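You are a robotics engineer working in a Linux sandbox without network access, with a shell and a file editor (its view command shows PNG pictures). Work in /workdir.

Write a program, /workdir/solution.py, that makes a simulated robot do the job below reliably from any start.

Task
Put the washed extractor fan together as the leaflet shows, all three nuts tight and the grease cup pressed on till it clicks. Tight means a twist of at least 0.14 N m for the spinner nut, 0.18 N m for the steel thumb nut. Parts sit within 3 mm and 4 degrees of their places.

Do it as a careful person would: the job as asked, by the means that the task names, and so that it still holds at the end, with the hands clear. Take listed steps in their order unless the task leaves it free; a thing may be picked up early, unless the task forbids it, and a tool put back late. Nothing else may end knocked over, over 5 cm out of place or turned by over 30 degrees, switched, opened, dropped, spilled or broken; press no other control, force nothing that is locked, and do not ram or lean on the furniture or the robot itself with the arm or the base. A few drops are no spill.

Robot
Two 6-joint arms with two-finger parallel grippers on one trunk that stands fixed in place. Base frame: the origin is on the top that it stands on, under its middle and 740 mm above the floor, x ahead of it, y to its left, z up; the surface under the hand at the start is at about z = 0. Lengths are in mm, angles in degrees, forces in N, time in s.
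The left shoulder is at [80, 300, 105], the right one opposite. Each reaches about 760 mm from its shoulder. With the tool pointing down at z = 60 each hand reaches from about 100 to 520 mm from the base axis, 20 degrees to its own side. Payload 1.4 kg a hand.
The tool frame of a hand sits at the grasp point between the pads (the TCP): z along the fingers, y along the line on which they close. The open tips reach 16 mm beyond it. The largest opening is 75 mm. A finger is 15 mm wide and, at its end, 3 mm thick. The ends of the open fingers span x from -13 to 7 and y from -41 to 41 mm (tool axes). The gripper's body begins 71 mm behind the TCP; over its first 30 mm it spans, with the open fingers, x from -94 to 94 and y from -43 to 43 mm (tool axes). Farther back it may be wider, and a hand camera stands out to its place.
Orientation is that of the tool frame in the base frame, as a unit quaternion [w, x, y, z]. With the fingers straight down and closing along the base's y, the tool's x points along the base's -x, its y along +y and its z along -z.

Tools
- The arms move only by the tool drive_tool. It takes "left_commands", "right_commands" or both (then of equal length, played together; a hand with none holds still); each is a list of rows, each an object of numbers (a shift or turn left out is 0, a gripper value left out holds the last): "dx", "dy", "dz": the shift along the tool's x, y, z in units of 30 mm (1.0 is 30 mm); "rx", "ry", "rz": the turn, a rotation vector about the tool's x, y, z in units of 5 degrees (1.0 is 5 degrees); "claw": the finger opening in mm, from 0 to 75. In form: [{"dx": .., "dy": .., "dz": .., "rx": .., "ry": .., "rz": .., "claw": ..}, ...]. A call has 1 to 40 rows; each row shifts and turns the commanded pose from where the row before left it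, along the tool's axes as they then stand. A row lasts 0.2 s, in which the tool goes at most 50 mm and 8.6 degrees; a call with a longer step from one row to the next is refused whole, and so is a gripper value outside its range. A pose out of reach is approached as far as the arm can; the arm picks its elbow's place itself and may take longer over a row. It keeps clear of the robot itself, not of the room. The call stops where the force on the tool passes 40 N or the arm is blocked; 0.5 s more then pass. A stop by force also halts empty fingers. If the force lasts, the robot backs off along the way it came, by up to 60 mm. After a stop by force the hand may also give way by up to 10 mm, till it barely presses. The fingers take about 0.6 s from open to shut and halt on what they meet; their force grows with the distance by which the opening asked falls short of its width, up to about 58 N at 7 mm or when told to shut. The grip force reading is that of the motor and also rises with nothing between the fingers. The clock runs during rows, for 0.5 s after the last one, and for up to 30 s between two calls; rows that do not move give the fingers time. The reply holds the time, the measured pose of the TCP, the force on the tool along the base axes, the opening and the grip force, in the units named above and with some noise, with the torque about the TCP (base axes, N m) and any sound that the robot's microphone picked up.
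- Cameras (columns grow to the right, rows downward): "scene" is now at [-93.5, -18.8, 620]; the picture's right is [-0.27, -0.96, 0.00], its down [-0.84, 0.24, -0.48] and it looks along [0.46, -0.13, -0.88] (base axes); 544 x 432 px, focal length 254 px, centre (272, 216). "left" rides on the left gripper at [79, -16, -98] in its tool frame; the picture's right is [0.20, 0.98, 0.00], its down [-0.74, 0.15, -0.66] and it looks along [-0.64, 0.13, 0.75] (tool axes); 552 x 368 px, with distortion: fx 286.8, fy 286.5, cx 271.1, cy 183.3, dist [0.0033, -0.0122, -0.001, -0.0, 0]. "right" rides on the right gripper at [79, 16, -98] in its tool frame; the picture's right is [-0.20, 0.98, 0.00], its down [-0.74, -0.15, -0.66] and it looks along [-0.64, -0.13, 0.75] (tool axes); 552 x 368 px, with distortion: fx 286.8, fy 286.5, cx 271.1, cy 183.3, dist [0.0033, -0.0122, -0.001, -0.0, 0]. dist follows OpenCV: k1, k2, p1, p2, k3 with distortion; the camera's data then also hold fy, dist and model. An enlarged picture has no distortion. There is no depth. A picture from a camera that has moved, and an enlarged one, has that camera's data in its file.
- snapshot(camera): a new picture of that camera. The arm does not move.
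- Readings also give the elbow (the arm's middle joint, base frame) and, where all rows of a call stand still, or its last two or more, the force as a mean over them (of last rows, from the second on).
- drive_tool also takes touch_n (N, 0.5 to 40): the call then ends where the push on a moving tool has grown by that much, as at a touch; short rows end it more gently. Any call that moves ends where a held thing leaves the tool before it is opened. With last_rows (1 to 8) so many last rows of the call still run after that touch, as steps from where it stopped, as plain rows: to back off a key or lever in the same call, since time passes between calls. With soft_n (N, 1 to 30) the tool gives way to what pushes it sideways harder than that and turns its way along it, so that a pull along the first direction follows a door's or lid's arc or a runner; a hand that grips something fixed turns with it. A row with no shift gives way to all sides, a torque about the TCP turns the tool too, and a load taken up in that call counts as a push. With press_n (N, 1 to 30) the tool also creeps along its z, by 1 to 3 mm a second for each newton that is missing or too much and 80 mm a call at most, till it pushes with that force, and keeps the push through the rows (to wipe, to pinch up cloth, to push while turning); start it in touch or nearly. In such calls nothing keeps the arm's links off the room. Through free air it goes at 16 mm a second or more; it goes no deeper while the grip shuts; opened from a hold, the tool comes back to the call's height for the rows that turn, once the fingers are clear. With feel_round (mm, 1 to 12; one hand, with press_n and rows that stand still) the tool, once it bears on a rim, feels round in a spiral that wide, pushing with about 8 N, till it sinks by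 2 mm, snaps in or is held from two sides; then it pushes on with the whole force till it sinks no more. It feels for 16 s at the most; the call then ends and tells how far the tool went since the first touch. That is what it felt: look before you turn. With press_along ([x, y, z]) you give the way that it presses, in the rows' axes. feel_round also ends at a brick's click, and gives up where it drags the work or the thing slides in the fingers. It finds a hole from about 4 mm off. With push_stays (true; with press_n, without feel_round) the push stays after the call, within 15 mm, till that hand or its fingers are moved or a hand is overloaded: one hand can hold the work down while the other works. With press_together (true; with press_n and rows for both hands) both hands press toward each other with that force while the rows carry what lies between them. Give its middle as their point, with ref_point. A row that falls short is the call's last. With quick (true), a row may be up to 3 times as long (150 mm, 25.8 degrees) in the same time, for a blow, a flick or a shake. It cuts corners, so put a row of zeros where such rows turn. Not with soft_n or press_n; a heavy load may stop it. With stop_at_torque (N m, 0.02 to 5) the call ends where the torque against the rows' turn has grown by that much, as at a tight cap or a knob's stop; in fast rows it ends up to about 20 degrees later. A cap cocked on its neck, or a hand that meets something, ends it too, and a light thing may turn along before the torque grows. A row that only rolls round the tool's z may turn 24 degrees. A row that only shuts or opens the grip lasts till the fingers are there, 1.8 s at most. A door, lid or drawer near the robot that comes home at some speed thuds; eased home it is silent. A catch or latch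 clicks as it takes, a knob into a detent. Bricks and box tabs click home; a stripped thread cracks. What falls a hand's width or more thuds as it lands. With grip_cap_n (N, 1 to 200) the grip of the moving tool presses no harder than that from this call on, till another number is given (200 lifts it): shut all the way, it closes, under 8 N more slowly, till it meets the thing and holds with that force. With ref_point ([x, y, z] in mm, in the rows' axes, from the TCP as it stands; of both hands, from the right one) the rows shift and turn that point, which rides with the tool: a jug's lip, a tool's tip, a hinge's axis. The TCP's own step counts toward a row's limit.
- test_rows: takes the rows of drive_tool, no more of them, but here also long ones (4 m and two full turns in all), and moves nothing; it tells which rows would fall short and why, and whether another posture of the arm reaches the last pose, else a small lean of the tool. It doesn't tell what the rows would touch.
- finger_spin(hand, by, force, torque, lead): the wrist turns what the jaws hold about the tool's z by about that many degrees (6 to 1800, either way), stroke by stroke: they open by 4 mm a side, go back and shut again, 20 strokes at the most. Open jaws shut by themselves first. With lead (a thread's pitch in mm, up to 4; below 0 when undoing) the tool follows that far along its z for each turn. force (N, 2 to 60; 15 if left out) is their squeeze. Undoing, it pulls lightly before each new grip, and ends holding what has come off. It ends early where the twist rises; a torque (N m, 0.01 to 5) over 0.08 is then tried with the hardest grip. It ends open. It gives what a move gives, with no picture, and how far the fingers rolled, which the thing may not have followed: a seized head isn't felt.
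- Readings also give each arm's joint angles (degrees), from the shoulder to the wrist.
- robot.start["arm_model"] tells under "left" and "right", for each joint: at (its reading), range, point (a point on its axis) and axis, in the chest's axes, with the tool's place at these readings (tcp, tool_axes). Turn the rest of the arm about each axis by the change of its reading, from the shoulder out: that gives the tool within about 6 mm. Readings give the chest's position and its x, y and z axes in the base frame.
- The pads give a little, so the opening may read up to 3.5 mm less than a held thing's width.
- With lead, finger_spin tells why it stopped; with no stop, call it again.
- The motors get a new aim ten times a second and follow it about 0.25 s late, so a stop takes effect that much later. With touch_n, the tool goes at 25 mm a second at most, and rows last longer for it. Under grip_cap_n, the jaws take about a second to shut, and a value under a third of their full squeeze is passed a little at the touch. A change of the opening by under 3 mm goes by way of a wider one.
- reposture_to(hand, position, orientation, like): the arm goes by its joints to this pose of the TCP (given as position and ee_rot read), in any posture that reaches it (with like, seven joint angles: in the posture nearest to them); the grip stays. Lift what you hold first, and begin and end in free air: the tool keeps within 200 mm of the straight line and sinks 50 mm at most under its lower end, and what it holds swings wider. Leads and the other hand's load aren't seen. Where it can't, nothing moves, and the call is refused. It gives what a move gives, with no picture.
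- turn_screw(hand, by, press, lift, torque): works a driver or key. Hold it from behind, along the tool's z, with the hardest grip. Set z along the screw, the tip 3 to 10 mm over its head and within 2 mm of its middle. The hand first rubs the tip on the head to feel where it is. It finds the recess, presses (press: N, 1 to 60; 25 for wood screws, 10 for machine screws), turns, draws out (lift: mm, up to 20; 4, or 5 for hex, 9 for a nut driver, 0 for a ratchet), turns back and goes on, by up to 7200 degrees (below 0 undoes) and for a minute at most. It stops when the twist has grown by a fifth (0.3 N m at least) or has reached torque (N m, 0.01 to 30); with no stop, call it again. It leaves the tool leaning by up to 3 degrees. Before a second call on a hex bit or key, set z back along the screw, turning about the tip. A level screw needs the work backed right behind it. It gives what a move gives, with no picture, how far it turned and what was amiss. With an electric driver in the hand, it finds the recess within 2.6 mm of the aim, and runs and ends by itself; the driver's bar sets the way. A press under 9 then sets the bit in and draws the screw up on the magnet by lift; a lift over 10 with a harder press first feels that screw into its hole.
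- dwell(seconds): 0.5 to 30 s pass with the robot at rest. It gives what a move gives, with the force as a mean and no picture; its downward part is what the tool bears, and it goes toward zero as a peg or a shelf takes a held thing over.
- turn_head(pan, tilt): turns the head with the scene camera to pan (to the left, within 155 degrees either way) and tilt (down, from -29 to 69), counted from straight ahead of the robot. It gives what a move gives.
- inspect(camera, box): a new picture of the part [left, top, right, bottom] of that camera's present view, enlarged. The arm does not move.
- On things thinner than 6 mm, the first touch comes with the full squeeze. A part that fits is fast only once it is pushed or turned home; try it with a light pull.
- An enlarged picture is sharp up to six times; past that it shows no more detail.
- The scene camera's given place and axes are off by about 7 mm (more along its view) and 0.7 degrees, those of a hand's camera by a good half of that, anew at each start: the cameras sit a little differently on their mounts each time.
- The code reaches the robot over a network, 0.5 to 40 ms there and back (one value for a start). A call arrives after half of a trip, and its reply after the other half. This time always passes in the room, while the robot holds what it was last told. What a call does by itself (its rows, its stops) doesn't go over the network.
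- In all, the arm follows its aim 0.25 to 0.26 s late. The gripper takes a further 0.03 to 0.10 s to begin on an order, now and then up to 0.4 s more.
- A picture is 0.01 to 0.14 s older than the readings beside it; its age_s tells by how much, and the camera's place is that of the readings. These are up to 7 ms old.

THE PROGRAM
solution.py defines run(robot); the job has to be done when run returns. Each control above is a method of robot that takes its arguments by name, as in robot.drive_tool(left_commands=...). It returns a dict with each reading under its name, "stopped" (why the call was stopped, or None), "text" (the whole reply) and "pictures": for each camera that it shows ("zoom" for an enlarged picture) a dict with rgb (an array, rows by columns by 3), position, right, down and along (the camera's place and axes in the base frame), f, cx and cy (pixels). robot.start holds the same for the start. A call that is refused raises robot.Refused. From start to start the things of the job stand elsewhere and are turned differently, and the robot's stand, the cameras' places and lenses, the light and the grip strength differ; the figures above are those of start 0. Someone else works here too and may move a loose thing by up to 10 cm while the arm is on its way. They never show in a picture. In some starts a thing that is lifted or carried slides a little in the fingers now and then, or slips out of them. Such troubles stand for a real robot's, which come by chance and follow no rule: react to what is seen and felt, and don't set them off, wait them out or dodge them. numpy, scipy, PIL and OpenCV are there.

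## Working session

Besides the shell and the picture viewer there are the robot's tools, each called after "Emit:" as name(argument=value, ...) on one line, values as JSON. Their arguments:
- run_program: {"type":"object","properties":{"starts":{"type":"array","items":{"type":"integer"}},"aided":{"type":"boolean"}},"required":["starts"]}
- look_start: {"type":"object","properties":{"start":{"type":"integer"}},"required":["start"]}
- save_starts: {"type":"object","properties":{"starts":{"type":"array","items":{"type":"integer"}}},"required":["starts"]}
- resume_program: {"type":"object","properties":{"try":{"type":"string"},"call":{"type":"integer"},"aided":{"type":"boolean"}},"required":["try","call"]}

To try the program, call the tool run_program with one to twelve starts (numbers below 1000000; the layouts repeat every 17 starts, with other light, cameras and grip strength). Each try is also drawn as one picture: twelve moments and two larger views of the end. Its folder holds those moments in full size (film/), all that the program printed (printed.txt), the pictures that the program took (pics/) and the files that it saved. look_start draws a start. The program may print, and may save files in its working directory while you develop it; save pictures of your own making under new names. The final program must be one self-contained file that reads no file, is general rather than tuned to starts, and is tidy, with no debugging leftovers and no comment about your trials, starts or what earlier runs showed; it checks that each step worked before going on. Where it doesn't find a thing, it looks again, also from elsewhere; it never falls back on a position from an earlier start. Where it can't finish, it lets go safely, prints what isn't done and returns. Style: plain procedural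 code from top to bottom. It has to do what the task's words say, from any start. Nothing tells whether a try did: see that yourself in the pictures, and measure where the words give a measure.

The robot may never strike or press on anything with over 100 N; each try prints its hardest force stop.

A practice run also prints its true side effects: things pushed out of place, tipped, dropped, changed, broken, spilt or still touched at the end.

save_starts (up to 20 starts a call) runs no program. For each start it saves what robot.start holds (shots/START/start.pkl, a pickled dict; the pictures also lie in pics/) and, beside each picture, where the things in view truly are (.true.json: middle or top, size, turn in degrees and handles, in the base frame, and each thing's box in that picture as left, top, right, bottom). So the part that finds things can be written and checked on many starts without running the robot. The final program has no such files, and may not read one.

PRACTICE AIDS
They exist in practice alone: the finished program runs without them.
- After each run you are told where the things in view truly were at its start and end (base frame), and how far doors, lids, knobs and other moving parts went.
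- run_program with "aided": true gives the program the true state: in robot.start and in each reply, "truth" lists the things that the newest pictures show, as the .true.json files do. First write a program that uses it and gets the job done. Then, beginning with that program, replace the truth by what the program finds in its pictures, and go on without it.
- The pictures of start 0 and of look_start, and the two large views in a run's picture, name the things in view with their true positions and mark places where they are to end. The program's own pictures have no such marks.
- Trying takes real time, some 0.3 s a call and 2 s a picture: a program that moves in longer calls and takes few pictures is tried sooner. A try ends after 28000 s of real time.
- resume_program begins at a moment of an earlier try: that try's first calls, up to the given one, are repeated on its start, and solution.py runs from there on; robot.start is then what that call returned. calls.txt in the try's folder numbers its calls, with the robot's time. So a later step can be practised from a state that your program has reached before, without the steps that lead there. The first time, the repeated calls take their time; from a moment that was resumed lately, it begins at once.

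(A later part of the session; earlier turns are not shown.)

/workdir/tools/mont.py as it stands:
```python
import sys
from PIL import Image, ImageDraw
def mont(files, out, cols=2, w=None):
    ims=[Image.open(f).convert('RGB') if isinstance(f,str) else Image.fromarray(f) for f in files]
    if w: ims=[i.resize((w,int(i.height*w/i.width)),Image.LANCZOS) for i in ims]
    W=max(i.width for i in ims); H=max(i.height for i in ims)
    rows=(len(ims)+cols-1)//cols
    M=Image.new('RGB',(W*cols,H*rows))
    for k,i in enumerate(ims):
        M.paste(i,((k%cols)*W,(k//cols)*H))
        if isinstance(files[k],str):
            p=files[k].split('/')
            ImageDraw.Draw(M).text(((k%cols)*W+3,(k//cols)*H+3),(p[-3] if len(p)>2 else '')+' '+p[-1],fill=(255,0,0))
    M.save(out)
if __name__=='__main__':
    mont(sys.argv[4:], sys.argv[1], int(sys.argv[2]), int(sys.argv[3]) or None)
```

View /tmp/a.png

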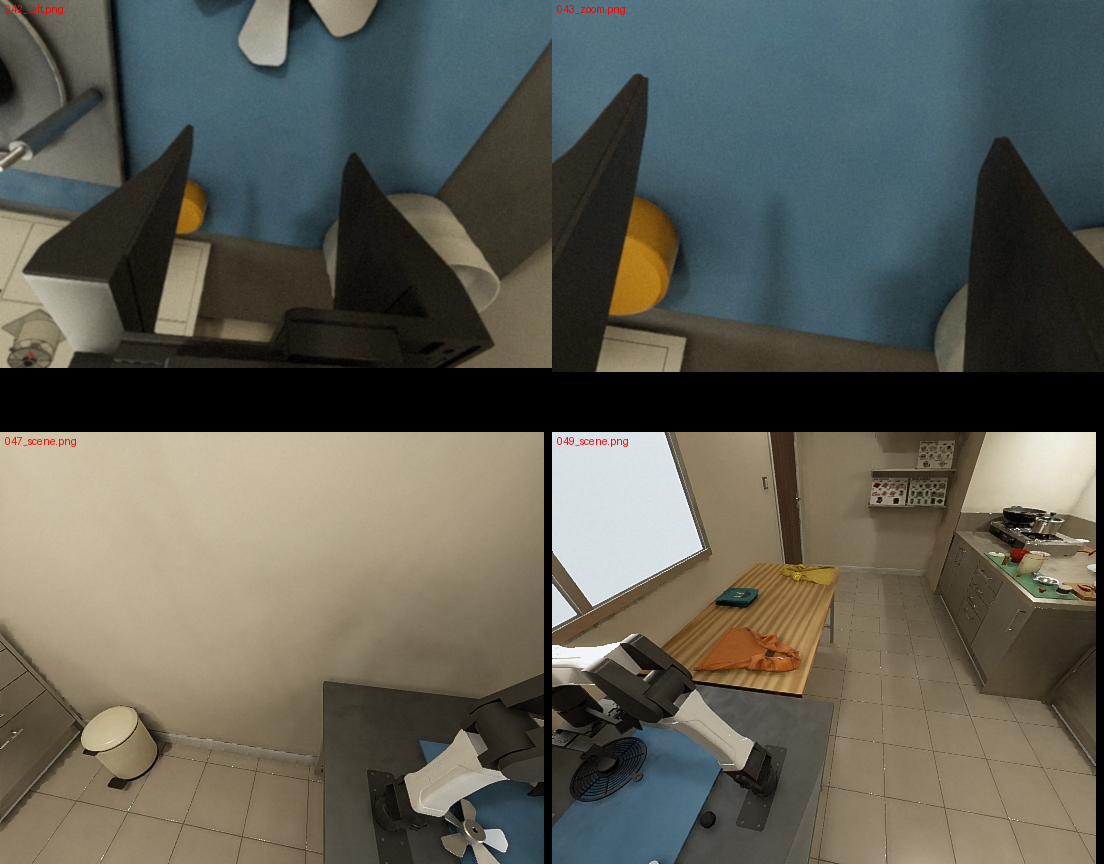

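```bash
mkdir -p /workdir/dev && cd /workdir/dev && cat > kin.py <<'EOF'
import numpy as np
import cv2
from scipy import ndimage
from scipy.spatial.transform import Rotation

SIDE = {'left': 1.0, 'right': -1.0}
DOWN = np.diag([-1.0, 1.0, -1.0])
UP = np.array([0.0, 0.0, 1.0])
TCP_FROM_WRIST = np.array([44.0, 0.0, 166.3])

def rot(axis, degrees=1.0):
    return cv2.Rodrigues(np.radians(degrees) * np.asarray(axis, float))[0]
def rx(d): return rot([1, 0, 0], d)
def ry(d): return rot([0, 1, 0], d)
def rz(d): return rot([0, 0, 1], d)
def turn_of(R):
    return np.degrees(Rotation.from_matrix(R[:3, :3]).as_rotvec())
def pose(R, p):
    T = np.eye(4); T[:3, :3] = R; T[:3, 3] = p
    return T
def inv(T):
    return pose(T[:3, :3].T, -T[:3, :3].T @ T[:3, 3])
def arm_base(hand):
    return np.array([60.0, 300.0 * SIDE[hand], 0.0])
def canon(hand, j):
    s = SIDE[hand]
    return np.array([-s * j[0], j[1], j[3], j[4], s * (j[5] - 90), s * j[6]])
def chain(hand, q):
    T0 = pose(rz(q[0]), arm_base(hand))
    T1 = T0 @ pose(ry(q[1]), [20, 0, 105])
    T2 = T1 @ pose(ry(q[2]), [0, 0, 264])
    T3 = T2 @ pose(ry(q[3] - 180), [-60, 0, 245])
    T4 = T3 @ pose(rx(q[4]), [0, 0, -74])
    T5 = T4 @ pose(rz(q[5]) @ DOWN, [0, 0, 0])
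    return [T0, T1, T2, T3, T4, T5, T5 @ pose(np.eye(3), TCP_FROM_WRIST)]
def fk(hand, q):
    return chain(hand, q)[-1]
def ik(hand, T):
    w = T[:3, 3] - T[:3, :3] @ TCP_FROM_WRIST - arm_base(hand)
    a = np.degrees(np.arctan2(w[1], w[0]))
    M = rz(-a) @ T[:3, :3] @ DOWN
    P = np.degrees(np.arctan2(M[0, 2], M[2, 2]))
    b = np.degrees(np.arcsin(np.clip(-M[1, 2], -1, 1)))
    c = np.degrees(np.arctan2(M[1, 0], M[1, 1]))
    v = rz(-a) @ w + ry(P) @ [0, 0, 74] - [20, 0, 105]
    d = np.hypot(v[0], v[2]); L1, L2 = 264.0, np.hypot(60, 245)
    bend = np.arccos(np.clip((d * d - L1 * L1 - L2 * L2) / (2 * L1 * L2), -1, 1))
    p1 = np.degrees(np.arctan2(v[0], v[2]) - np.arctan2(L2 * np.sin(bend), L1 + L2 * np.cos(bend)))
    p2 = np.degrees(bend + np.arctan2(60, 245))
    return np.array([a, p1, p2, P + 180 - p1 - p2, b, c]), L1 + L2 - d
def margin(hand, T):
    q, slack = ik(hand, T)
    a = -SIDE[hand] * q[0]
    return min(a + 148, 173 - a, q[1] + 88, 118 - q[1], 175 - q[2], q[2] - 25 + min(slack, 0), 88 - abs(q[3]), 88 - abs(q[4]), 118 - abs(q[5]))
def read_pose(r, hand):
    w, x, y, z = r[hand + '_ee_rot']
    return pose(Rotation.from_quat([x, y, z, w]).as_matrix(), r[hand + '_position'])
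def quat(T):
    x, y, z, w = Rotation.from_matrix(T[:3, :3]).as_quat()
    return [float(w), float(x), float(y), float(z)]
def tool(p, yaw, lean=0.0):
    return pose(rz(yaw) @ ry(-lean) @ DOWN, p)
def cam_pose(p):
    R = np.array([p['right'], p['down'], p['along']], float).T
    u, _, vt = np.linalg.svd(R)
    return pose(u @ vt, p['position'])
EOF
python3 - <<'EOF'
from kin import *
import pickle
np.set_printoptions(precision=2,suppress=True,linewidth=200)
for s in (0,1,2,14):
    d=pickle.load(open(f'/workdir/shots/{s}/start.pkl','rb'))
    for h in SIDE:
        T=read_pose(d,h); q=canon(h,d['arm_model'][h]['at'])
        C=inv(T)@cam_pose(d['pictures'][h])
        print(s,h, fk(h,q)[:3,3]-T[:3,3], ik(h,T)[0]-q, C[:3,3], turn_of(C))
print('max TCP z by radius; rows: lean, roll')
rs=range(100,700,40)
print('        ',list(rs))
for lean,roll in [(0,0),(0,45),(0,90),(0,110),(5,0),(10,0),(20,0),(30,0),(45,0)]:
    out=[]
    for r in rs:
        zs=[z for z in range(0,500,5) if margin('left',pose(ry(-lean)@rz(roll)@DOWN,[60+r,300,z]))>2]
        out.append(f'{min(zs)}-{max(zs)}' if zs else '-')
    print(lean,roll,' '.join(out))
EOF
```

```text
0 left [ 0.08  0.13 -0.01] [-0.04 -0.11  0.13 -0.11  0.04  0.01] [ 78.07 -17.08 -96.48] [-34.36 -27.96  74.64]
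0 right [-0.04 -0.13 -0.02] [-0.02  0.03 -0.05  0.03  0.07 -0.03] [ 78.54  16.68 -97.81] [-29.58 -36.36  96.75]
1 left [ 0.03  0.01 -0.18] [-0.05 -0.07  0.05 -0.05  0.09  0.02] [ 79.28 -15.58 -96.63] [-34.28 -27.9   74.69]
1 right [ 0.04  0.04 -0.08] [-0.03  0.01 -0.04  0.04  0.04 -0.03] [ 78.54  15.68 -97.73] [-29.54 -36.21  96.8 ]
2 left [-0.1   0.02 -0.12] [-0.06 -0.03  0.01 -0.02  0.07  0.05] [ 77.86 -16.47 -96.57] [-34.27 -27.98  74.7 ]
2 right [-0.03 -0.03 -0.05] [ 0.02  0.02 -0.04  0.03 -0.03  0.  ] [ 78.68  16.69 -97.95] [-29.49 -36.2   96.89]
14 left [-0.03 -0.04  0.12] [ 0.02  0.02 -0.   -0.   -0.02 -0.01] [ 79.11 -16.82 -96.88] [-34.4  -27.91  74.77]
14 right [-0.05  0.03  0.07] [-0.01  0.02 -0.   -0.01  0.02  0.03] [ 78.12  16.36 -98.05] [-29.48 -36.19  96.86]
max TCP z by radius; rows: lean, roll
         [100, 140, 180, 220, 260, 300, 340, 380, 420, 460, 500, 540, 580, 620, 660]
0 0 0-140 0-155 0-165 0-170 0-165 0-160 0-140 0-120 0-80 0-25 - - - - -
0 45 0-135 0-150 0-165 0-170 0-170 0-160 0-150 0-125 0-95 0-45 - - - - -
0 90 0-115 0-140 0-155 0-165 0-170 0-165 0-160 0-145 0-120 0-85 0-30 - - - -
0 110 0-105 0-130 0-150 0-160 0-170 0-170 0-160 0-150 0-130 0-100 0-55 - - - -
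5 0 0-145 0-165 0-180 0-185 0-185 0-180 0-170 0-150 0-120 0-70 - - - - -
10 0 0-155 0-180 0-195 0-205 0-205 0-205 0-195 0-175 0-150 0-110 0-35 - - - -
20 0 0-180 0-210 0-230 0-245 0-250 0-250 0-245 0-230 0-210 0-180 0-125 0-45 - - -
30 0 0-210 0-245 0-270 0-285 0-295 0-300 0-295 0-285 0-265 0-240 0-195 0-140 0-60 - -
45 0 70-275 0-315 0-340 0-360 0-370 0-370 0-370 0-360 0-345 0-315 0-285 0-245 0-195 0-125 0-10
```

```bash
cd /workdir/dev && cat > devutil.py <<'EOF'
import pickle, time
REC = []
LOG = open('log.txt', 'w')
np.set_printoptions(precision=2, suppress=True, linewidth=200)
def log(*a): print(*a, file=LOG, flush=True)
def proj(p, X):
    d = np.asarray(X, float) - p['position']
    z = d @ p['along']
    return np.array([p['cx'] + p['f']*(d@p['right'])/z, p['cy'] + p['f']*(d@p['down'])/z]), z
def zoom(robot, cam, u, v, k):
    W, H = (544, 432) if cam == 'scene' else (552, 368)
    w, h = W / k, H / k
    l = min(max(u - w / 2, 0), W - w); t = min(max(v - h / 2, 0), H - h)
    return robot.inspect(camera=cam, box=[l, t, l + w, t + h])['pictures']['zoom']
def thing(truth, name):
    return [t for t in truth if name in t['name']]
EOF
cat > e1.py <<'EOF'
def run(robot):
    s = robot.start; truth = s['truth']
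    rng = np.random.default_rng(0)
    c = np.array(thing(truth, 'plate')[0]['centre']); c[2] = 50
    X = {h: inv(read_pose(s, h)) @ cam_pose(s['pictures'][h]) for h in SIDE}
    def go(h, T):
        try:
            robot.reposture_to(hand=h, position=T[:3, 3].tolist(), orientation=quat(T))
            return robot.dwell(seconds=0.5)
        except robot.Refused as e:
            log('refused', e)
    def park(h, a=40):
        return go(h, tool(arm_base(h) + rz(SIDE[h]*a) @ [230, 0, 220], SIDE[h]*a, 20))
    for h in SIDE:
        go(h, tool(read_pose(s,h)[:3,3]+[0,0,60], 0, 15)); park(h)
    p = robot.snapshot(camera='scene')['pictures']['scene']
    for t in truth:
        if t['name'].split()[-1] in ('board', 'leaflet', 't-shirt'): continue
        (u, v), z = proj(p, t['centre'])
        REC.append(('scene ' + t['name'], None, zoom(robot, 'scene', u, v, min(6, 400 / (max(t['size'])*1.2 * p['f'] / z)))))
    for h in SIDE:
        n = 0
        park(h, 0)
        while n < 30:
            d = c - arm_base(h); a = np.degrees(np.arctan2(d[1], d[0]))
            pos = c + [rng.uniform(-200, 60), rng.uniform(-200, 200), 0]; pos[2] = rng.uniform(175, 240)
            d = pos - arm_base(h); a = np.degrees(np.arctan2(d[1], d[0]))
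            T = pose(rz(a) @ ry(-rng.uniform(0, 25)) @ rx(rng.uniform(-15, 15)) @ rz(rng.uniform(-105, 105)) @ DOWN, pos)
            v = (inv(T @ X[h]) @ np.r_[c, 1])[:3]
            if margin(h, T) < 3 or np.hypot(*d[:2]) < 150 or abs(v[0] / v[2]) > .45 or not -.4 < v[1] / v[2] < .1: continue
            r = go(h, T)
            if r is None: continue
            n += 1
            r['cmd'] = T
            REC.append((h, r, zoom(robot, h, 271 + 287 * v[0] / v[2], 183 + 287 * v[1] / v[2], 1.3)))
            if n % 6 == 0:
                for P in (c + [0, 0, 30], c + [0, 100*SIDE[h], 65]):
                    v = (inv(read_pose(r, h) @ X[h]) @ np.r_[P, 1])[:3]
                    REC.append((h + ' detail', r, zoom(robot, h, 271 + 287 * v[0] / v[2], 183 + 287 * v[1] / v[2], 4)))
        park(h, 0); r = park(h)
        for w in (75, 50, 25, 0, 75):
            r = robot.drive_tool(**{h + '_commands': [{'claw': w}, {}]})
            REC.append((h + ' fingers', r, zoom(robot, h, 271, 183, 2)))
    pickle.dump((truth, REC), open('rec.pkl', 'wb'))
EOF
cat kin.py devutil.py e1.py > ../solution.py
```

```text
(no output)
```

Emit:
run_program(starts=[4,21], aided=true)

```text
start 4: the program ran to its end; ended at 163 s after 250 calls; force stops 0; side effects: none; picture: runs/006_start4/film.png
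truly, at the start (base frame, mm): fan motor plate middle [348.0, 58.0, 68.0], turned -90.0 degrees; shaft spacer middle [141.0, 12.0, 5.0], turned -167.0 degrees; fan wheel middle [226.0, 293.0, 24.0], turned 69.0 degrees; fan cowl middle [474.0, 492.0, 50.0], turned 143.0 degrees; wire guard middle [489.0, -267.0, 18.0], turned 172.0 degrees; spinner nut middle [158.0, -200.0, 10.0], turned 18.0 degrees; steel thumb nut middle [193.0, -33.0, 16.0], turned 163.0 degrees; steel thumb nut middle [219.0, -103.0, 16.0], turned -13.0 degrees; grease cup middle [457.0, 232.0, 24.0], turned -95.0 degrees; blue prep board middle [348.0, 58.0, 4.0], turned -90.0 degrees; fan leaflet middle [627.0, 59.0, 133.0], turned -90.0 degrees
truly, at the end (base frame, mm): fan motor plate middle [348.0, 58.0, 68.0], turned -90.0 degrees; shaft spacer middle [141.0, 12.0, 5.0], turned -167.0 degrees; fan wheel middle [226.0, 293.0, 24.0], turned 69.0 degrees; fan cowl middle [474.0, 492.0, 50.0], turned 143.0 degrees; wire guard middle [489.0, -267.0, 18.0], turned 172.0 degrees; spinner nut middle [158.0, -200.0, 10.0], turned 18.0 degrees; steel thumb nut middle [193.0, -33.0, 16.0], turned 163.0 degrees; steel thumb nut middle [219.0, -103.0, 16.0], turned -13.0 degrees; grease cup middle [457.0, 232.0, 24.0], turned -95.0 degrees; orange t-shirt middle [284.0, -792.0, 10.0], its own corners (two of the hem, then the upper outer ends) [[492.0, -959.0, 2.0], [489.0, -651.0, 14.0], [261.0, -677.0, 12.0], [259.0, -924.0, 4.0]], the middle of its top edge [83.0, -777.0, 13.0], 63% lying open; blue prep board middle [348.0, 58.0, 4.0], turned -90.0 degrees

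start 21: the program ran to its end; ended at 166 s after 250 calls; force stops 0; side effects: none; picture: runs/006_start21/film.png
truly, at the start (base frame, mm): fan motor plate middle [348.0, 58.0, 68.0], turned -90.0 degrees; shaft spacer middle [141.0, 12.0, 5.0], turned -167.0 degrees; fan wheel middle [226.0, 293.0, 24.0], turned 69.0 degrees; fan cowl middle [474.0, 492.0, 50.0], turned 143.0 degrees; wire guard middle [489.0, -267.0, 18.0], turned 172.0 degrees; spinner nut middle [158.0, -200.0, 10.0], turned 18.0 degrees; steel thumb nut middle [193.0, -33.0, 16.0], turned 163.0 degrees; steel thumb nut middle [219.0, -103.0, 16.0], turned -13.0 degrees; grease cup middle [457.0, 232.0, 24.0], turned -95.0 degrees; blue prep board middle [348.0, 58.0, 4.0], turned -90.0 degrees; fan leaflet middle [627.0, 59.0, 133.0], turned -90.0 degrees
truly, at the end (base frame, mm): fan motor plate middle [348.0, 58.0, 68.0], turned -90.0 degrees; shaft spacer middle [141.0, 12.0, 5.0], turned -167.0 degrees; fan wheel middle [226.0, 293.0, 24.0], turned 69.0 degrees; fan cowl middle [474.0, 492.0, 50.0], turned 143.0 degrees; wire guard middle [489.0, -267.0, 18.0], turned 172.0 degrees; spinner nut middle [158.0, -200.0, 10.0], turned 18.0 degrees; steel thumb nut middle [193.0, -33.0, 16.0], turned 163.0 degrees; steel thumb nut middle [219.0, -103.0, 16.0], turned -13.0 degrees; grease cup middle [457.0, 232.0, 24.0], turned -95.0 degrees; orange t-shirt middle [284.0, -792.0, 10.0], its own corners (two of the hem, then the upper outer ends) [[492.0, -959.0, 2.0], [489.0, -651.0, 14.0], [261.0, -677.0, 12.0], [259.0, -924.0, 4.0]], the middle of its top edge [83.0, -777.0, 13.0], 63% lying open; blue prep board middle [348.0, 58.0, 4.0], turned -90.0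 degrees
```

```bash
cd /workdir/runs/006_start4 && cat log.txt; python3 - <<'EOF'
import pickle,sys
sys.path.insert(0,'/workdir/tools')
from mont import mont
t,R=pickle.load(open('rec.pkl','rb'))
mont([p['rgb'] for n,r,p in R if 'detail' in n][:9]+[p['rgb'] for n,r,p in R if n=='left'][:3],'/tmp/a.png',3)
print([n for n,r,p in R if 'scene' in n])
EOF
```

```text
['scene fan motor plate', 'scene shaft spacer', 'scene fan wheel', 'scene fan cowl', 'scene wire guard', 'scene spinner nut', 'scene steel thumb nut', 'scene steel thumb nut', 'scene grease cup']
```

View /tmp/a.png

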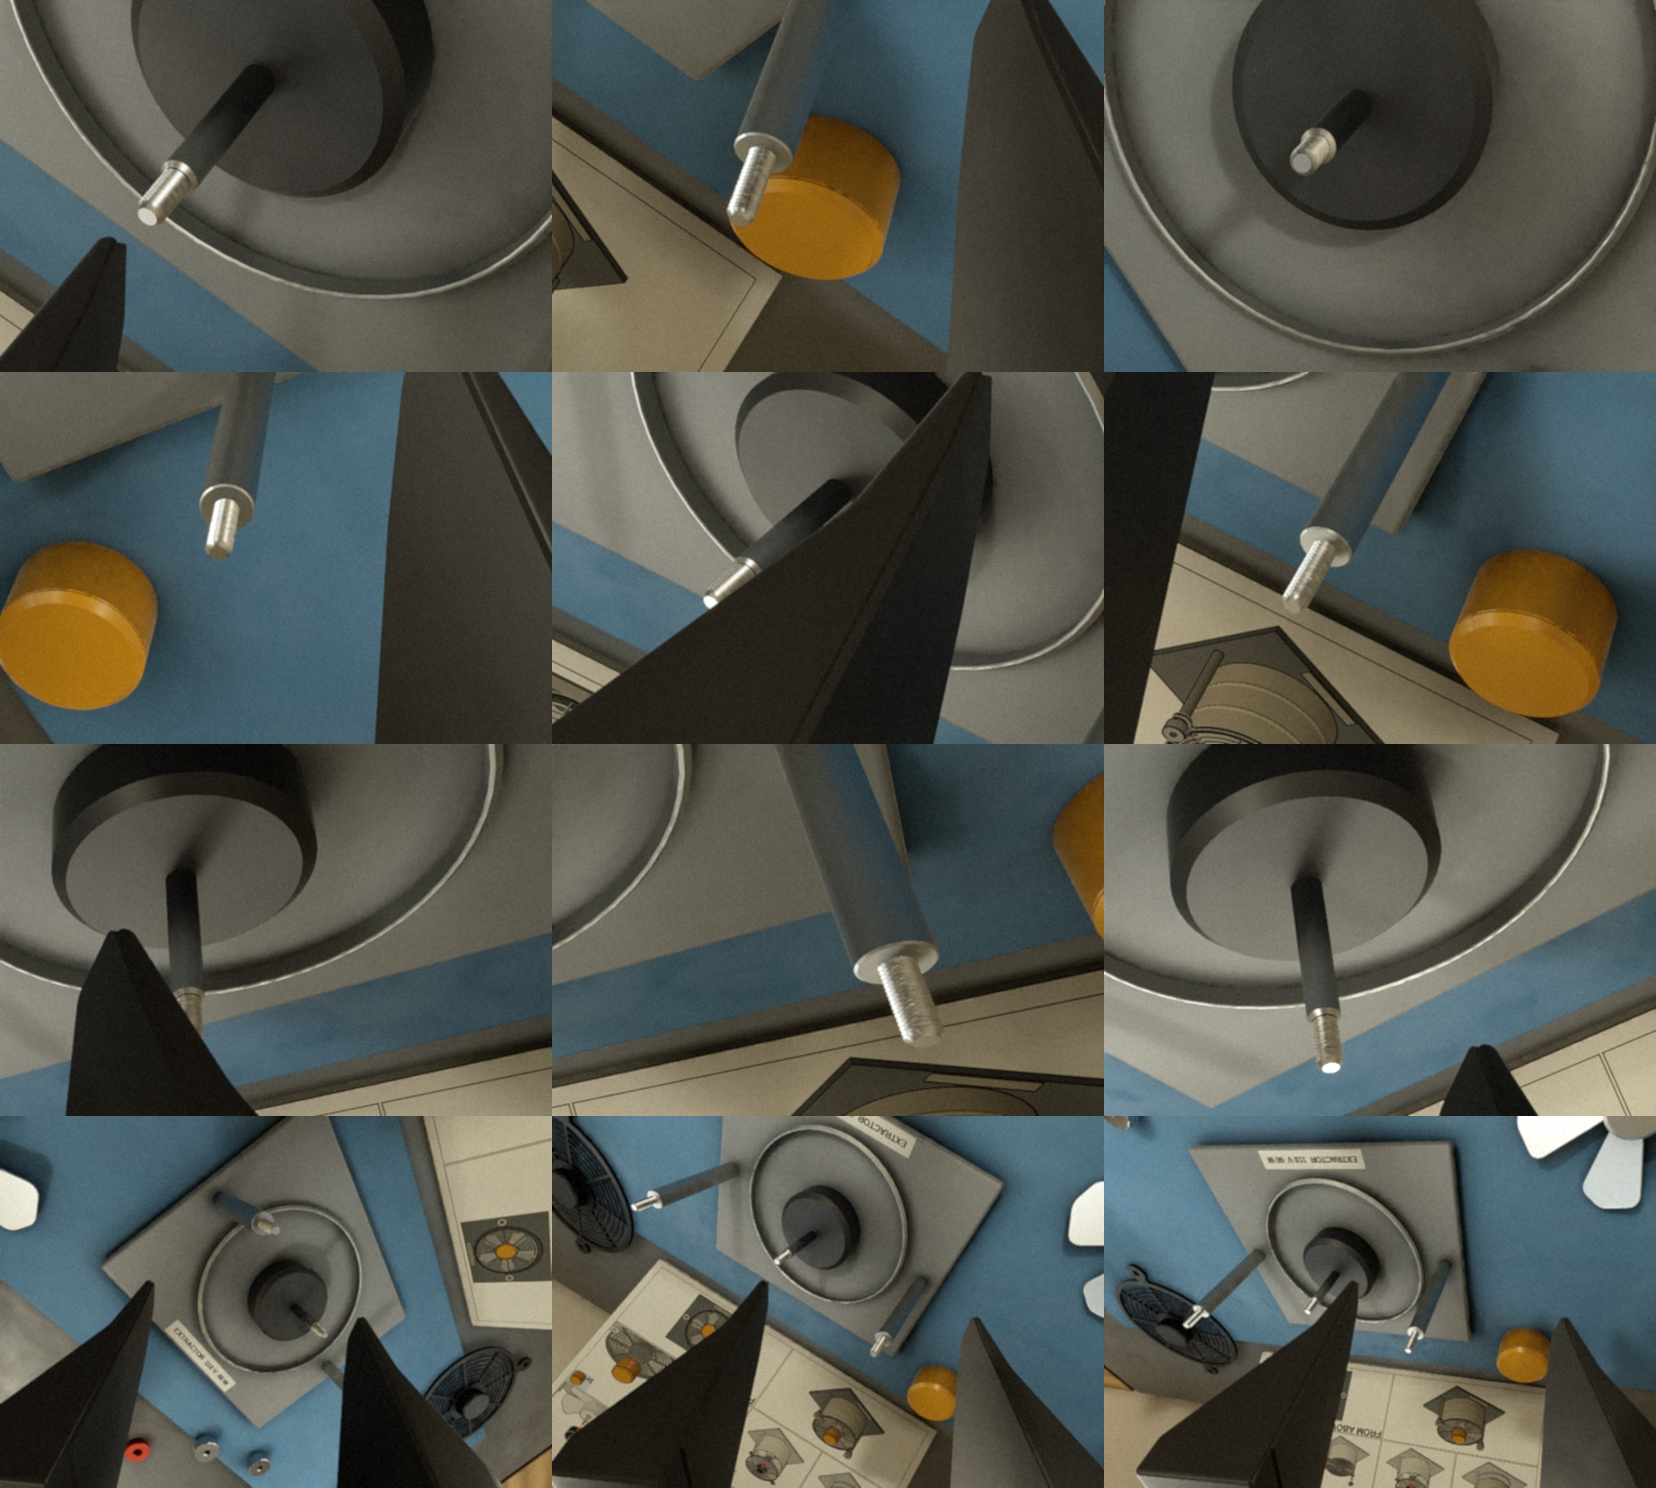

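```bash
cd /workdir/dev && cat > vis0.py <<'EOF'
from kin import *
def apply(T, P):
    return np.asarray(P, float) @ T[:3, :3].T + T[:3, 3]
def pix(pic, Pc):
    return Pc[..., :2] / np.maximum(Pc[..., 2:], 1.0) * pic['f'] + [pic['cx'], pic['cy']]
def outline(model, eye, step):
    P, D, G = [], [], []
    for x, y, r, z in model.get('circles', ()):
        a = np.linspace(0, 2 * np.pi, max(12, int(2 * np.pi * round(r) / step)), endpoint=False)
        P.append(np.c_[x + r * np.cos(a), y + r * np.sin(a), z + 0 * a]); D.append(np.c_[-np.sin(a), np.cos(a), 0 * a])
    lines = list(model.get('lines', ()))
    for x, y, r, z0, z1 in model.get('walls', ()):
        d = np.hypot(eye[0] - x, eye[1] - y)
        if d > r + 1:
            for s in (1, -1):
                a = np.arctan2(eye[1] - y, eye[0] - x) + s * np.arccos(r / d)
                lines.append(([x + r * np.cos(a), y + r * np.sin(a), z0], [x + r * np.cos(a), y + r * np.sin(a), z1]))
    for a, b in lines:
        a, b = np.array(a, float), np.array(b, float); L = np.linalg.norm(b - a)
        n = max(2, int(L / step))
        P.append(a + (b - a) * ((np.arange(n) + 0.5) / n)[:, None]); D.append(np.tile((b - a) / L, (n, 1)))
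    G = np.concatenate([np.full(len(p), i) for i, p in enumerate(P)])
    return np.vstack(P), np.vstack(D), G
def hidden(model, eye, P, grow=0.0):
    V = eye - P; vz = np.where(abs(V[:, 2]) < 1e-6, 1e-6, V[:, 2])
    out = np.zeros(len(P), bool)
    for x, y, r_in, r, z0, z1 in model.get('solids', ()):
        ta, tb = (z0 + 0.15 - grow - P[:, 2]) / vz, (z1 - 0.15 + grow - P[:, 2]) / vz
        t0, t1 = np.clip(np.minimum(ta, tb), 0, 1), np.clip(np.maximum(ta, tb), 0, 1)
        Q = P[:, :2] - [x, y]
        t = np.clip(-(Q * V[:, :2]).sum(1) / ((V[:, :2] ** 2).sum(1) + 1e-9), t0, t1)
        rad = lambda s: np.linalg.norm(Q + s[:, None] * V[:, :2], axis=1)
        out |= (t1 > t0) & (rad(t) < r - 0.15 + grow) & (np.maximum(rad(t0), rad(t1)) > r_in + 0.15 - grow)
    return out
def prep(pic):
    if 'gx' not in pic:
        im = cv2.GaussianBlur(np.sqrt(pic['rgb'].astype(np.float32) + 8), (0, 0), 0.8) * 20
        pic['gx'] = cv2.Scharr(im, cv2.CV_32F, 1, 0) / 32; pic['gy'] = cv2.Scharr(im, cv2.CV_32F, 0, 1) / 32
    return pic
def seen(pic, model, M, px=5):
    eye = inv(M)[:3, 3]
    P, D, G = outline(model, eye, px * np.linalg.norm(eye) / pic['f'])
    Pc = apply(M, P); uv = pix(pic, Pc)
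    t = pix(pic, apply(M, P + 0.1 * D)) - uv
    t /= np.linalg.norm(t, axis=1)[:, None] + 1e-9
    H, W = pic['rgb'].shape[:2]
    ok = ~hidden(model, eye, P) & (Pc[:, 2] > 20) & (uv[:, 0] > 3) & (uv[:, 0] < W - 4) & (uv[:, 1] > 3) & (uv[:, 1] < H - 4)
    if 'mask' in pic:
        ok[ok] = ~pic['mask'][uv[ok, 1].astype(int), uv[ok, 0].astype(int)]
    return P[ok], uv[ok], np.c_[t[ok, 1], -t[ok, 0]], G[ok], ok
def sample(img, uv):
    return cv2.remap(img, uv[..., 0].astype(np.float32), uv[..., 1].astype(np.float32), cv2.INTER_LINEAR)
def edges(pic, uv, n, reach, keep=4):
    s = np.arange(-reach - 1, reach + 2.0)
    t = np.c_[-n[:, 1], n[:, 0]]
    g = 0; h = 0
    for k in (-1.5, 0, 1.5):
        at = uv[:, None] + s[None, :, None] * n[:, None] + k * t[:, None]
        gx, gy = sample(pic['gx'], at), sample(pic['gy'], at)
        g = g + gx * n[:, None, :1] + gy * n[:, None, 1:]
        h = h + gx * t[:, None, :1] + gy * t[:, None, 1:]
    g = np.sqrt((g ** 2).mean(2)) / 3; h = np.sqrt((h ** 2).mean(2)) / 3
    a, b, c = g[:, :-2], g[:, 1:-1], g[:, 2:]
    peak = (b > a) & (b >= c) & (b > 1.0) & (h[:, 1:-1] < 0.45 * b)
    off = s[1:-1] + 0.5 * (a - c) / np.minimum(a - 2 * b + c, -1e-6)
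    w = np.where(peak, b * b / (b * b + 9), 0)
    order = np.argsort(-w, axis=1)[:, :keep]
    return np.take_along_axis(np.where(peak, off, 1e3), order, 1), np.take_along_axis(w, order, 1)
def nudge(T, x):
    return T @ pose(rot(x[3:]), x[:3])
def best_shift(pic, uv, n, reach):
    gx, gy = pic['gx'], pic['gy']
    xx, yy, xy = (gx * gx).mean(2), (gy * gy).mean(2), (gx * gy).mean(2)
    m = xx + yy + 16
    pad = lambda a: np.pad(cv2.GaussianBlur(a, (0, 0), 2.0), reach)
    A, B = pad((xx - yy) / m), pad(2 * xy / m)
    S = np.zeros((2 * reach + 1,) * 2, np.float32)
    for (u, v), (a, b) in zip(np.rint(uv).astype(int), n):
        S += A[v:v + 2 * reach + 1, u:u + 2 * reach + 1] * (a * a - b * b) + B[v:v + 2 * reach + 1, u:u + 2 * reach + 1] * (2 * a * b)
    v, u = np.unravel_index(S.argmax(), S.shape)
    return np.array([u - reach, v - reach], float), S.max() / max(len(uv), 1)
def fit(pic, model, M, prior, scales=(6, 4, 3, 2, 1.5, 1, 1, .7)):
    prep(pic); M0 = M
    for sc in scales:
        P, uv, n, G, _ = seen(pic, model, M)
        if len(P) < 10: return M, 0
        off, w = edges(pic, uv, n, int(2.5 * sc + 2))
        J = np.stack([((pix(pic, apply(nudge(M, e * 0.01), P)) - uv) * n).sum(1) * 100 for e in np.eye(6)], 1)
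        E = inv(M0) @ M; x0 = np.r_[E[:3, 3], turn_of(E)]; x = np.zeros(6)
        L = np.diag(1 / np.asarray(prior, float) ** 2)
        for _ in range(4):
            k = w * np.exp(-0.5 * ((off - (J @ x)[:, None]) / sc) ** 2)
            tot = k.sum(1); aim = (k * off).sum(1) / (tot + 1e-9); W = tot / (tot + 0.2) / sc ** 2
            x = np.linalg.solve(J.T @ (J * W[:, None]) + L, J.T @ (W * aim) - L @ x0)
        M = nudge(M, x)
    return M, (k.max(1) > 0.2).mean()
def draw(pic, items, k=1):
    im = cv2.resize(pic['rgb'], None, fx=k, fy=k, interpolation=cv2.INTER_CUBIC)
    for model, M in items:
        for u, v in seen(pic, model, M)[1]:
            cv2.circle(im, (int(round((u + .5) * k - .5)), int(round((v + .5) * k - .5))), 0 if k < 2 else 1, (0, 255, 0), -1)
    return im
def rect(x0, y0, x1, y1, z):
    c = [[x0, y0, z], [x1, y0, z], [x1, y1, z], [x0, y1, z]]
    return [(c[i - 1], c[i]) for i in range(4)]
PD = dict(t=6, rr=76, rz=12, mr=32, mr2=29, mz=36, mz2=33, sr=4, sz=76, tz=90, px=100, pr=6, pz=102, lx=40, ly0=-96, ly1=-84, tr=3)
def plate(d):
    g = type('D', (), d)
    m = dict(circles=[(0, 0, g.rr, g.rz), (0, 0, g.mr, g.t), (0, 0, g.mr, g.mz2), (0, 0, g.mr2, g.mz), (0, 0, g.sr, g.sz), (0, 0, 2, g.tz)],
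             walls=[(0, 0, g.mr, g.t, g.mz2), (0, 0, g.sr, g.mz, g.sz), (0, 0, g.tr, g.sz, g.tz - 1)],
             lines=rect(-115, -100, 115, 100, g.t) + rect(-g.lx, g.ly0, g.lx, g.ly1, g.t),
             solids=[(0, 0, -1, g.mr, g.t, g.mz2), (0, 0, -1, g.mr2, g.t, g.mz), (0, 0, -1, g.sr, g.mz, g.sz), (0, 0, -1, g.tr, g.sz, g.tz - 1)])
    for x in (g.px, -g.px):
        m['circles'] += [(x, 0, g.pr, g.t), (x, 0, g.pr, g.pz), (x, 0, 2, 120)]
        m['walls'] += [(x, 0, g.pr, g.t, g.pz), (x, 0, g.tr, g.pz, 119)]
        m['solids'] += [(x, 0, -1, g.pr, g.t, g.pz), (x, 0, -1, g.tr, g.pz, 119)]
    return m
EOF
cat > t1.py <<'EOF'
from vis0 import *
import pickle,sys
sys.path.insert(0,'/workdir/tools')
from mont import mont
t,R=pickle.load(open('/workdir/runs/006_start21/rec.pkl','rb'))
W=pose(rz(-90),[348,58,8])
p=R[0][2]
M=inv(cam_pose(p))@W
prep(p); P,uv,n,G,_=seen(p,plate(PD),M); d,s=best_shift(p,uv,n,40); print(d,s)
M=pose(rot([-d[1],d[0],0],57.3/p['f']),[0,0,0])@M
M,q=fit(p,plate(PD),M,[10,10,10,1,1,1]); print(q, (cam_pose(p)@M)[:3,3])
mont([draw(p,[(plate(PD),M)],2)],'/tmp/a.png',1)
mont([r[2]['rgb'] for r in R[1:7]],'/tmp/b.png',3)
EOF
python3 t1.py
```

```text
[3. 3.] 0.4905221
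0.6622162883845126 [348.78555674  55.60542115   2.42793409]
```

View /tmp/a.png

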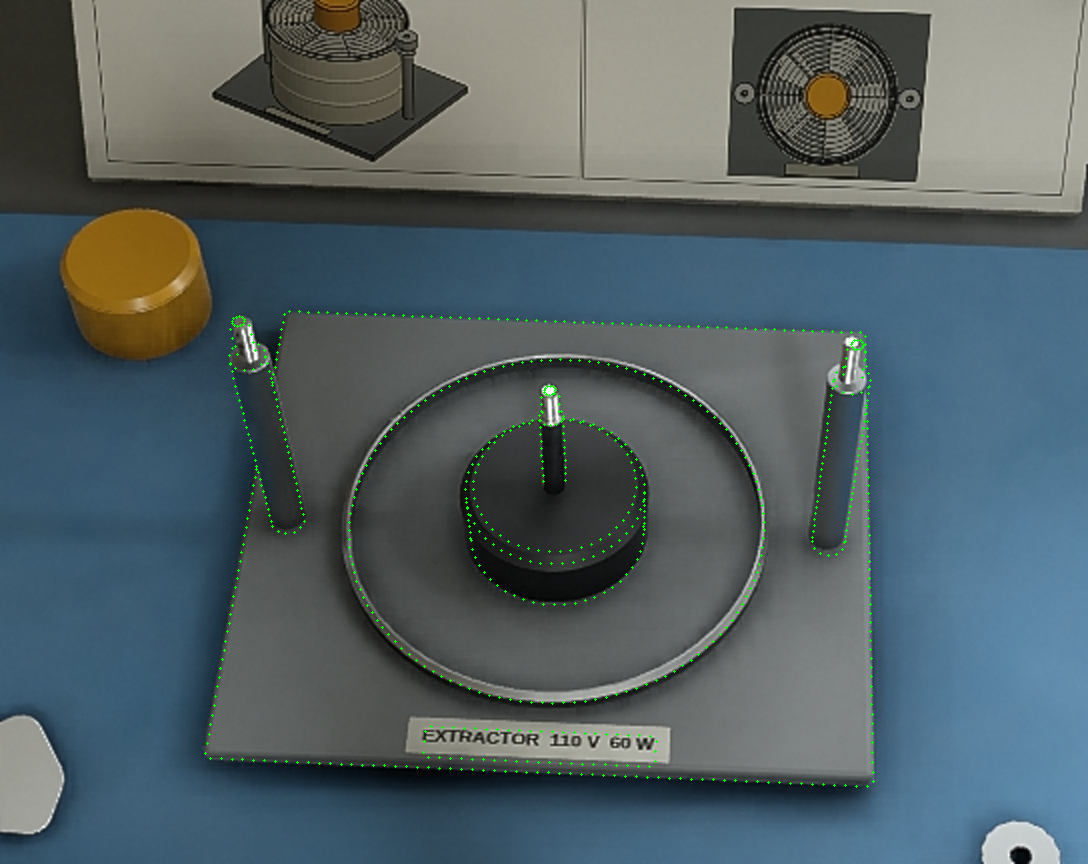

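View /tmp/b.png

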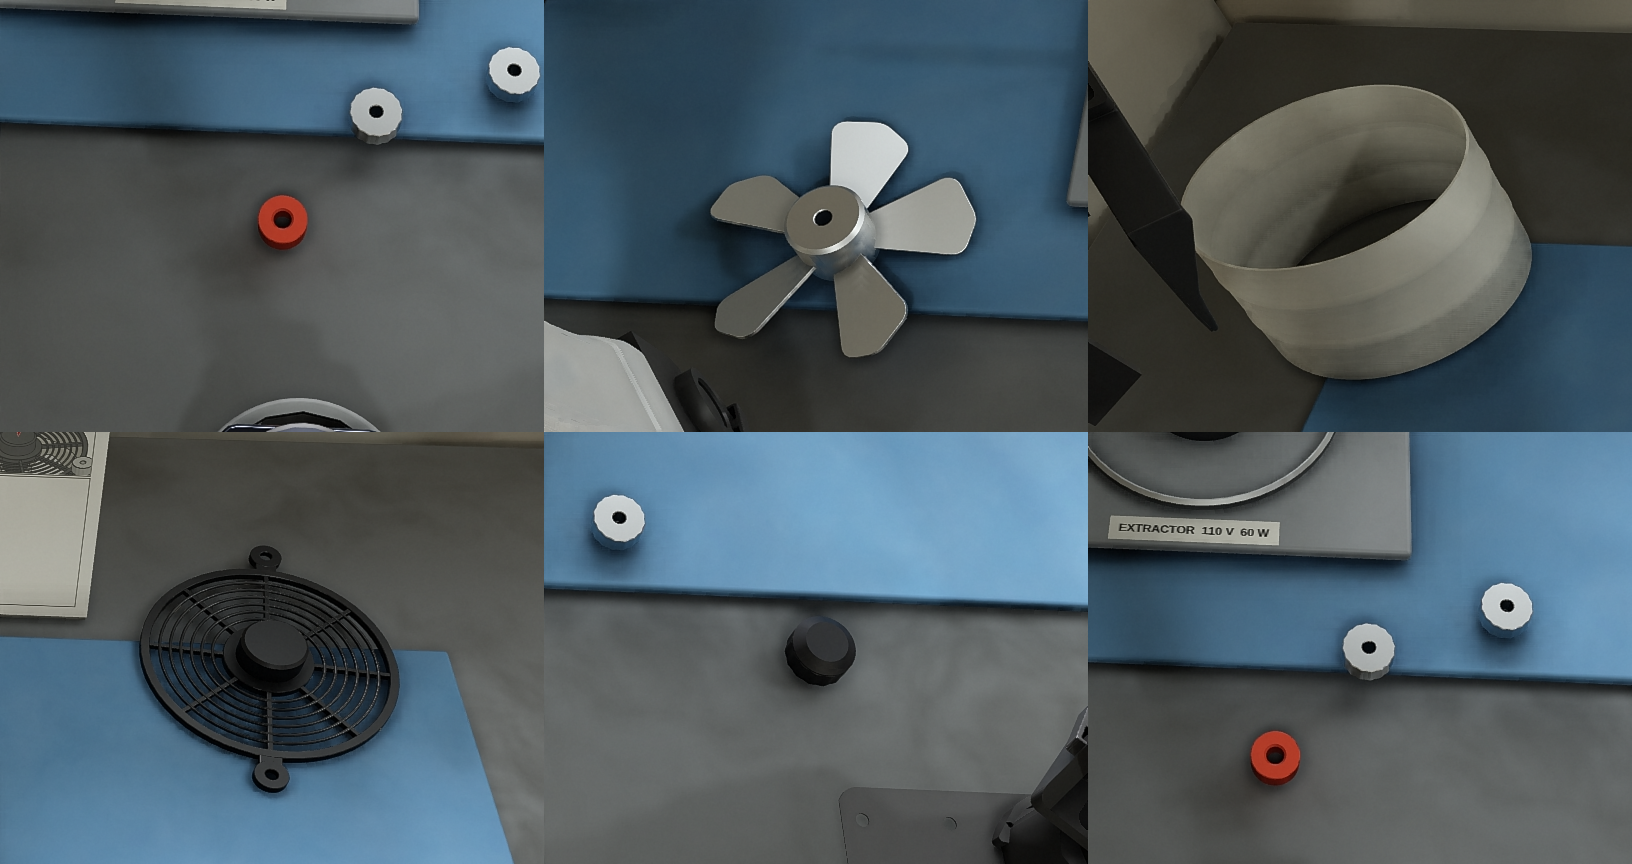

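```bash
cd /workdir/dev && cat > ba.py <<'EOF'
from vis0 import *
import pickle,sys
sys.path.insert(0,'/workdir/tools')
from mont import mont
np.set_printoptions(precision=2,suppress=True,linewidth=200)
def bundle(views, make, d, free, scales=(3,2,2,1.5,1,1,.8,.8), prior=(30,30,30,10,10,10), dp=3.0):
    d=dict(d)
    for sc in scales:
        A=np.eye(len(free))/dp**2; b=np.zeros(len(free)); back=[]
        for v in views:
            pic,M=v; prep(pic); model=make(d)
            P,uv,n,G,ok=seen(pic,model,M)
            if len(P)<10: back.append(None); continue
            eye=inv(M)[:3,3]; step=5*np.linalg.norm(eye)/pic['f']
            off,w=edges(pic,uv,n,int(2.5*sc+2))
            J=np.stack([((pix(pic,apply(nudge(M,e*0.01),P))-uv)*n).sum(1)*100 for e in np.eye(6)],1)
            K=[]
            for name in free:
                for eps in (1e-4,-1e-4):
                    P2=outline(make({**d,name:d[name]+eps}),eye,step)[0]
                    if len(P2)==len(ok): break
                K.append(((pix(pic,apply(M,P2[ok]))-uv)*n).sum(1)/eps)
            K=np.stack(K,1)
            k=w*np.exp(-.5*(off/sc)**2); tot=k.sum(1); aim=(k*off).sum(1)/(tot+1e-9); W=tot/(tot+.2)/sc**2
            Hi=np.linalg.inv(J.T@(J*W[:,None])+np.diag(1/np.array(prior,float)**2)); C=J.T@(K*W[:,None]); g=J.T@(W*aim)
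            A+=K.T@(K*W[:,None])-C.T@Hi@C; b+=K.T@(W*aim)-C.T@Hi@g
            back.append((Hi,C,g))
        y=np.linalg.solve(A,b)
        for v,bk in zip(views,back):
            if bk: v[1]=nudge(v[1],bk[0]@(bk[2]-bk[1]@y))
        for name,e in zip(free,y): d[name]+=e
    return d
def coarse(p,model,M,reach):
    prep(p); P,uv,n,G,_=seen(p,model,M); d,s=best_shift(p,uv,n,reach)
    c=uv.mean(0); ray=lambda u:np.r_[(u-[p['cx'],p['cy']])/p['f'],1]/np.linalg.norm(np.r_[(u-[p['cx'],p['cy']])/p['f'],1])
    return pose(rot(np.cross(ray(c),ray(c+d)),57.3),[0,0,0])@M, d, s
EOF
cat > t2.py <<'EOF'
from ba import *
W=pose(rz(-90),[348,58,8])
PD.update(t=8,rr=77,rz=14,mr=33,mr2=30,mz=36,mz2=32,lx=45,ly0=-97,ly1=-82)
views=[];meta=[]
for s in (4,21):
    t,R=pickle.load(open(f'/workdir/runs/006_start{s}/rec.pkl','rb'))
    for n,r,p in R:
        if n not in SIDE and 'plate' not in n: continue
        M,d,sc=coarse(p,plate(PD),inv(cam_pose(p))@W,60)
        M,q=fit(p,plate(PD),M,[20,20,20,5,5,5])
        if q>.4: views.append([p,M]); meta.append((s,n,r))
        else: print(s,n,d,sc,q)
d=PD
for i in range(2):
    d=bundle(views,plate,d,list(PD)); print({k:round(float(v),2) for k,v in d.items()})
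out=[]
for (p,M),(s,n,r) in zip(views,meta):
    M,q=fit(p,plate(d),M,[20,20,20,5,5,5],(3,2,1.5,1,1,.7,.7))
    C=W@inv(M); G=cam_pose(p)
    out.append((s,n,r,C,G,q))
    if r and len(out)%4==0: print(s,n,round(q,2),canon(n,r[n+'_joint angles']),C[:3,3]-G[:3,3],turn_of(C@inv(G)))
pickle.dump(out,open('poses1.pkl','wb'))
mont([draw(p,[(plate(d),M)],1.5) for p,M in views[5::30]],'/tmp/a.png',2)
EOF
time python3 t2.py
```

```text
{'t': 10.77, 'rr': 77.34, 'rz': 15.52, 'mr': 33.51, 'mr2': 30.04, 'mz': 36.11, 'mz2': 31.55, 'sr': 3.73, 'sz': 75.45, 'tz': 90.0, 'px': 99.22, 'pr': 6.29, 'pz': 101.46, 'lx': 45.31, 'ly0': -97.36, 'ly1': -82.69, 'tr': 2.74}
{'t': 10.85, 'rr': 77.42, 'rz': 15.5, 'mr': 33.55, 'mr2': 30.07, 'mz': 36.08, 'mz2': 31.53, 'sr': 3.73, 'sz': 75.44, 'tz': 89.99, 'px': 99.29, 'pr': 6.3, 'pz': 101.45, 'lx': 45.34, 'ly0': -97.47, 'ly1': -82.79, 'tr': 2.69}
4 left 0.79 [-14.  -13.7  96.7  84.1 -11.5  -2.7] [4.13 0.84 3.98] [0.15 2.95 1.4 ]
4 left 0.75 [-39.8 -17.8  98.7  82.6 -13.5 -34.7] [1.39 6.32 0.61] [1.68 2.51 1.11]
4 left 0.78 [-67.2 -23.3 112.9  65.9  11.3  94.2] [11.07  7.05 -7.12] [3.54 1.56 1.68]
4 left 0.66 [-60.7 -22.  107.6  82.2   8.7 -46.2] [ 3.48  9.64 -1.64] [2.34 1.4  1.19]
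4 left 0.82 [-31.2   5.8  85.8  80.5 -15.6  49.7] [9.49 3.95 2.68] [2.02 2.68 1.79]
4 left 0.75 [-20.3 -31.7 113.8  78.8 -14.6 -57.3] [-3.36  3.54  0.94] [0.41 3.26 1.68]
4 left 0.78 [-45.7 -12.7  92.5  80.7  14.5 -23.7] [ 1.86  5.16 -0.19] [1.5  2.01 0.95]
4 right 0.79 [45.2 -6.1 84.9 80.6 14.   3.2] [-5.53 -6.44 -2.1 ] [ 0.48 -0.46 -0.5 ]
4 right 0.85 [ 47.5  -0.7  94.5  62.5   4.4 -29.1] [-9.65 -4.51 -0.41] [ 0.35 -0.15 -0.34]
4 right 0.72 [ 58.2  22.9  66.9  70.6 -16.1  87.1] [-0.09 -3.89  1.39] [ 1.18  0.22 -0.32]
4 right 0.81 [37.5  0.2 86.3 81.3 10.5 38. ] [-3.85 -5.37 -0.75] [ 0.67 -0.62 -0.45]
4 right 0.74 [37.4 -8.2 99.5 72.2  5.8 17.2] [-4.77 -4.83 -1.51] [ 0.55 -0.7  -0.28]
4 right 0.71 [66.7  3.  87.1 72.   4.5  3. ] [-5.66 -6.63 -1.02] [ 0.19 -0.21 -0.75]
4 right 0.76 [ 64.7 -11.5 100.2  71.6 -13.4  78.1] [-2.19 -3.76  0.3 ] [ 1.23 -0.05 -0.14]
4 right 0.67 [40.1  9.  75.6 84.6 -7.6 17.2] [-6.6  -4.51 -2.14] [ 1.05 -0.73 -0.33]
21 left 0.9 [-20.3 -13.5  97.9  76.6 -17.2  31.2] [-2.28  3.56  4.02] [1.04 3.01 1.54]
21 left 0.89 [-40.1 -12.9 105.1  64.5   2.7  62.4] [ 0.65  4.99 -1.13] [2.19 2.64 1.8 ]
21 left 0.7 [-47.5 -17.7 110.3  71.4  19.3 -30.5] [ 1.85 13.41  0.87] [1.28 1.81 1.04]
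21 left 0.69 [-37.3   8.   76.1  74.4  13.5 -67.4] [ 0.77 10.84 -1.19] [0.56 2.35 0.99]
21 left 0.8 [-25.1 -20.5 111.   78.8 -13.   36.1] [-0.11  4.18  4.86] [1.42 2.89 1.55]
21 left 0.85 [-38.6  -2.   94.3  67.9  -4.7  63.2] [ 0.7   4.9  -0.14] [2.39 2.57 1.3 ]
21 left 0.88 [-48.9 -27.6 107.5  84.   15.7  47.4] [-0.98  8.39 -0.24] [2.11 1.89 1.58]
21 left 0.92 [-54.6 -11.6 103.   64.6   5.8  -3.4] [ 0.3  14.87  0.12] [2.08 2.01 1.4 ]
21 right 0.7 [ 65.    7.2  78.1  78.7  -4.2 -48.8] [-5.83 -4.55  0.8 ] [ 0.51  0.37 -0.53]
21 right 0.76 [44.6  3.2 78.1 78.7  6.1 33.3] [-3.76 -2.7  -0.41] [ 0.73 -0.13 -0.18]
21 right 0.74 [ 71.   20.4  68.4  72.6  -3.6 -46.3] [-4.63 -4.58 -0.36] [ 0.29  0.49 -0.52]
21 right 0.73 [ 73.4 -19.  103.   78.1 -19.3  53.8] [-4.17 -1.43 -0.83] [ 0.65  0.33 -0.43]
21 right 0.79 [ 58.7   0.3  92.   73.4  -2.4 -90. ] [-8.75 -4.09  0.51] [ 0.75  0.02 -0.19]
21 right 0.68 [ 65.2   3.6  85.8  77.1  -2.1 -26.4] [-4.11 -5.52 -0.33] [ 0.59  0.32 -0.49]
21 right 0.88 [ 54.6  16.2  69.2  78.   -1.4 -92. ] [-9.53 -2.81 -0.13] [ 0.61 -0.08 -0.13]
real	1m13.802s
user	1m13.020s
sys	0m0.944s
```

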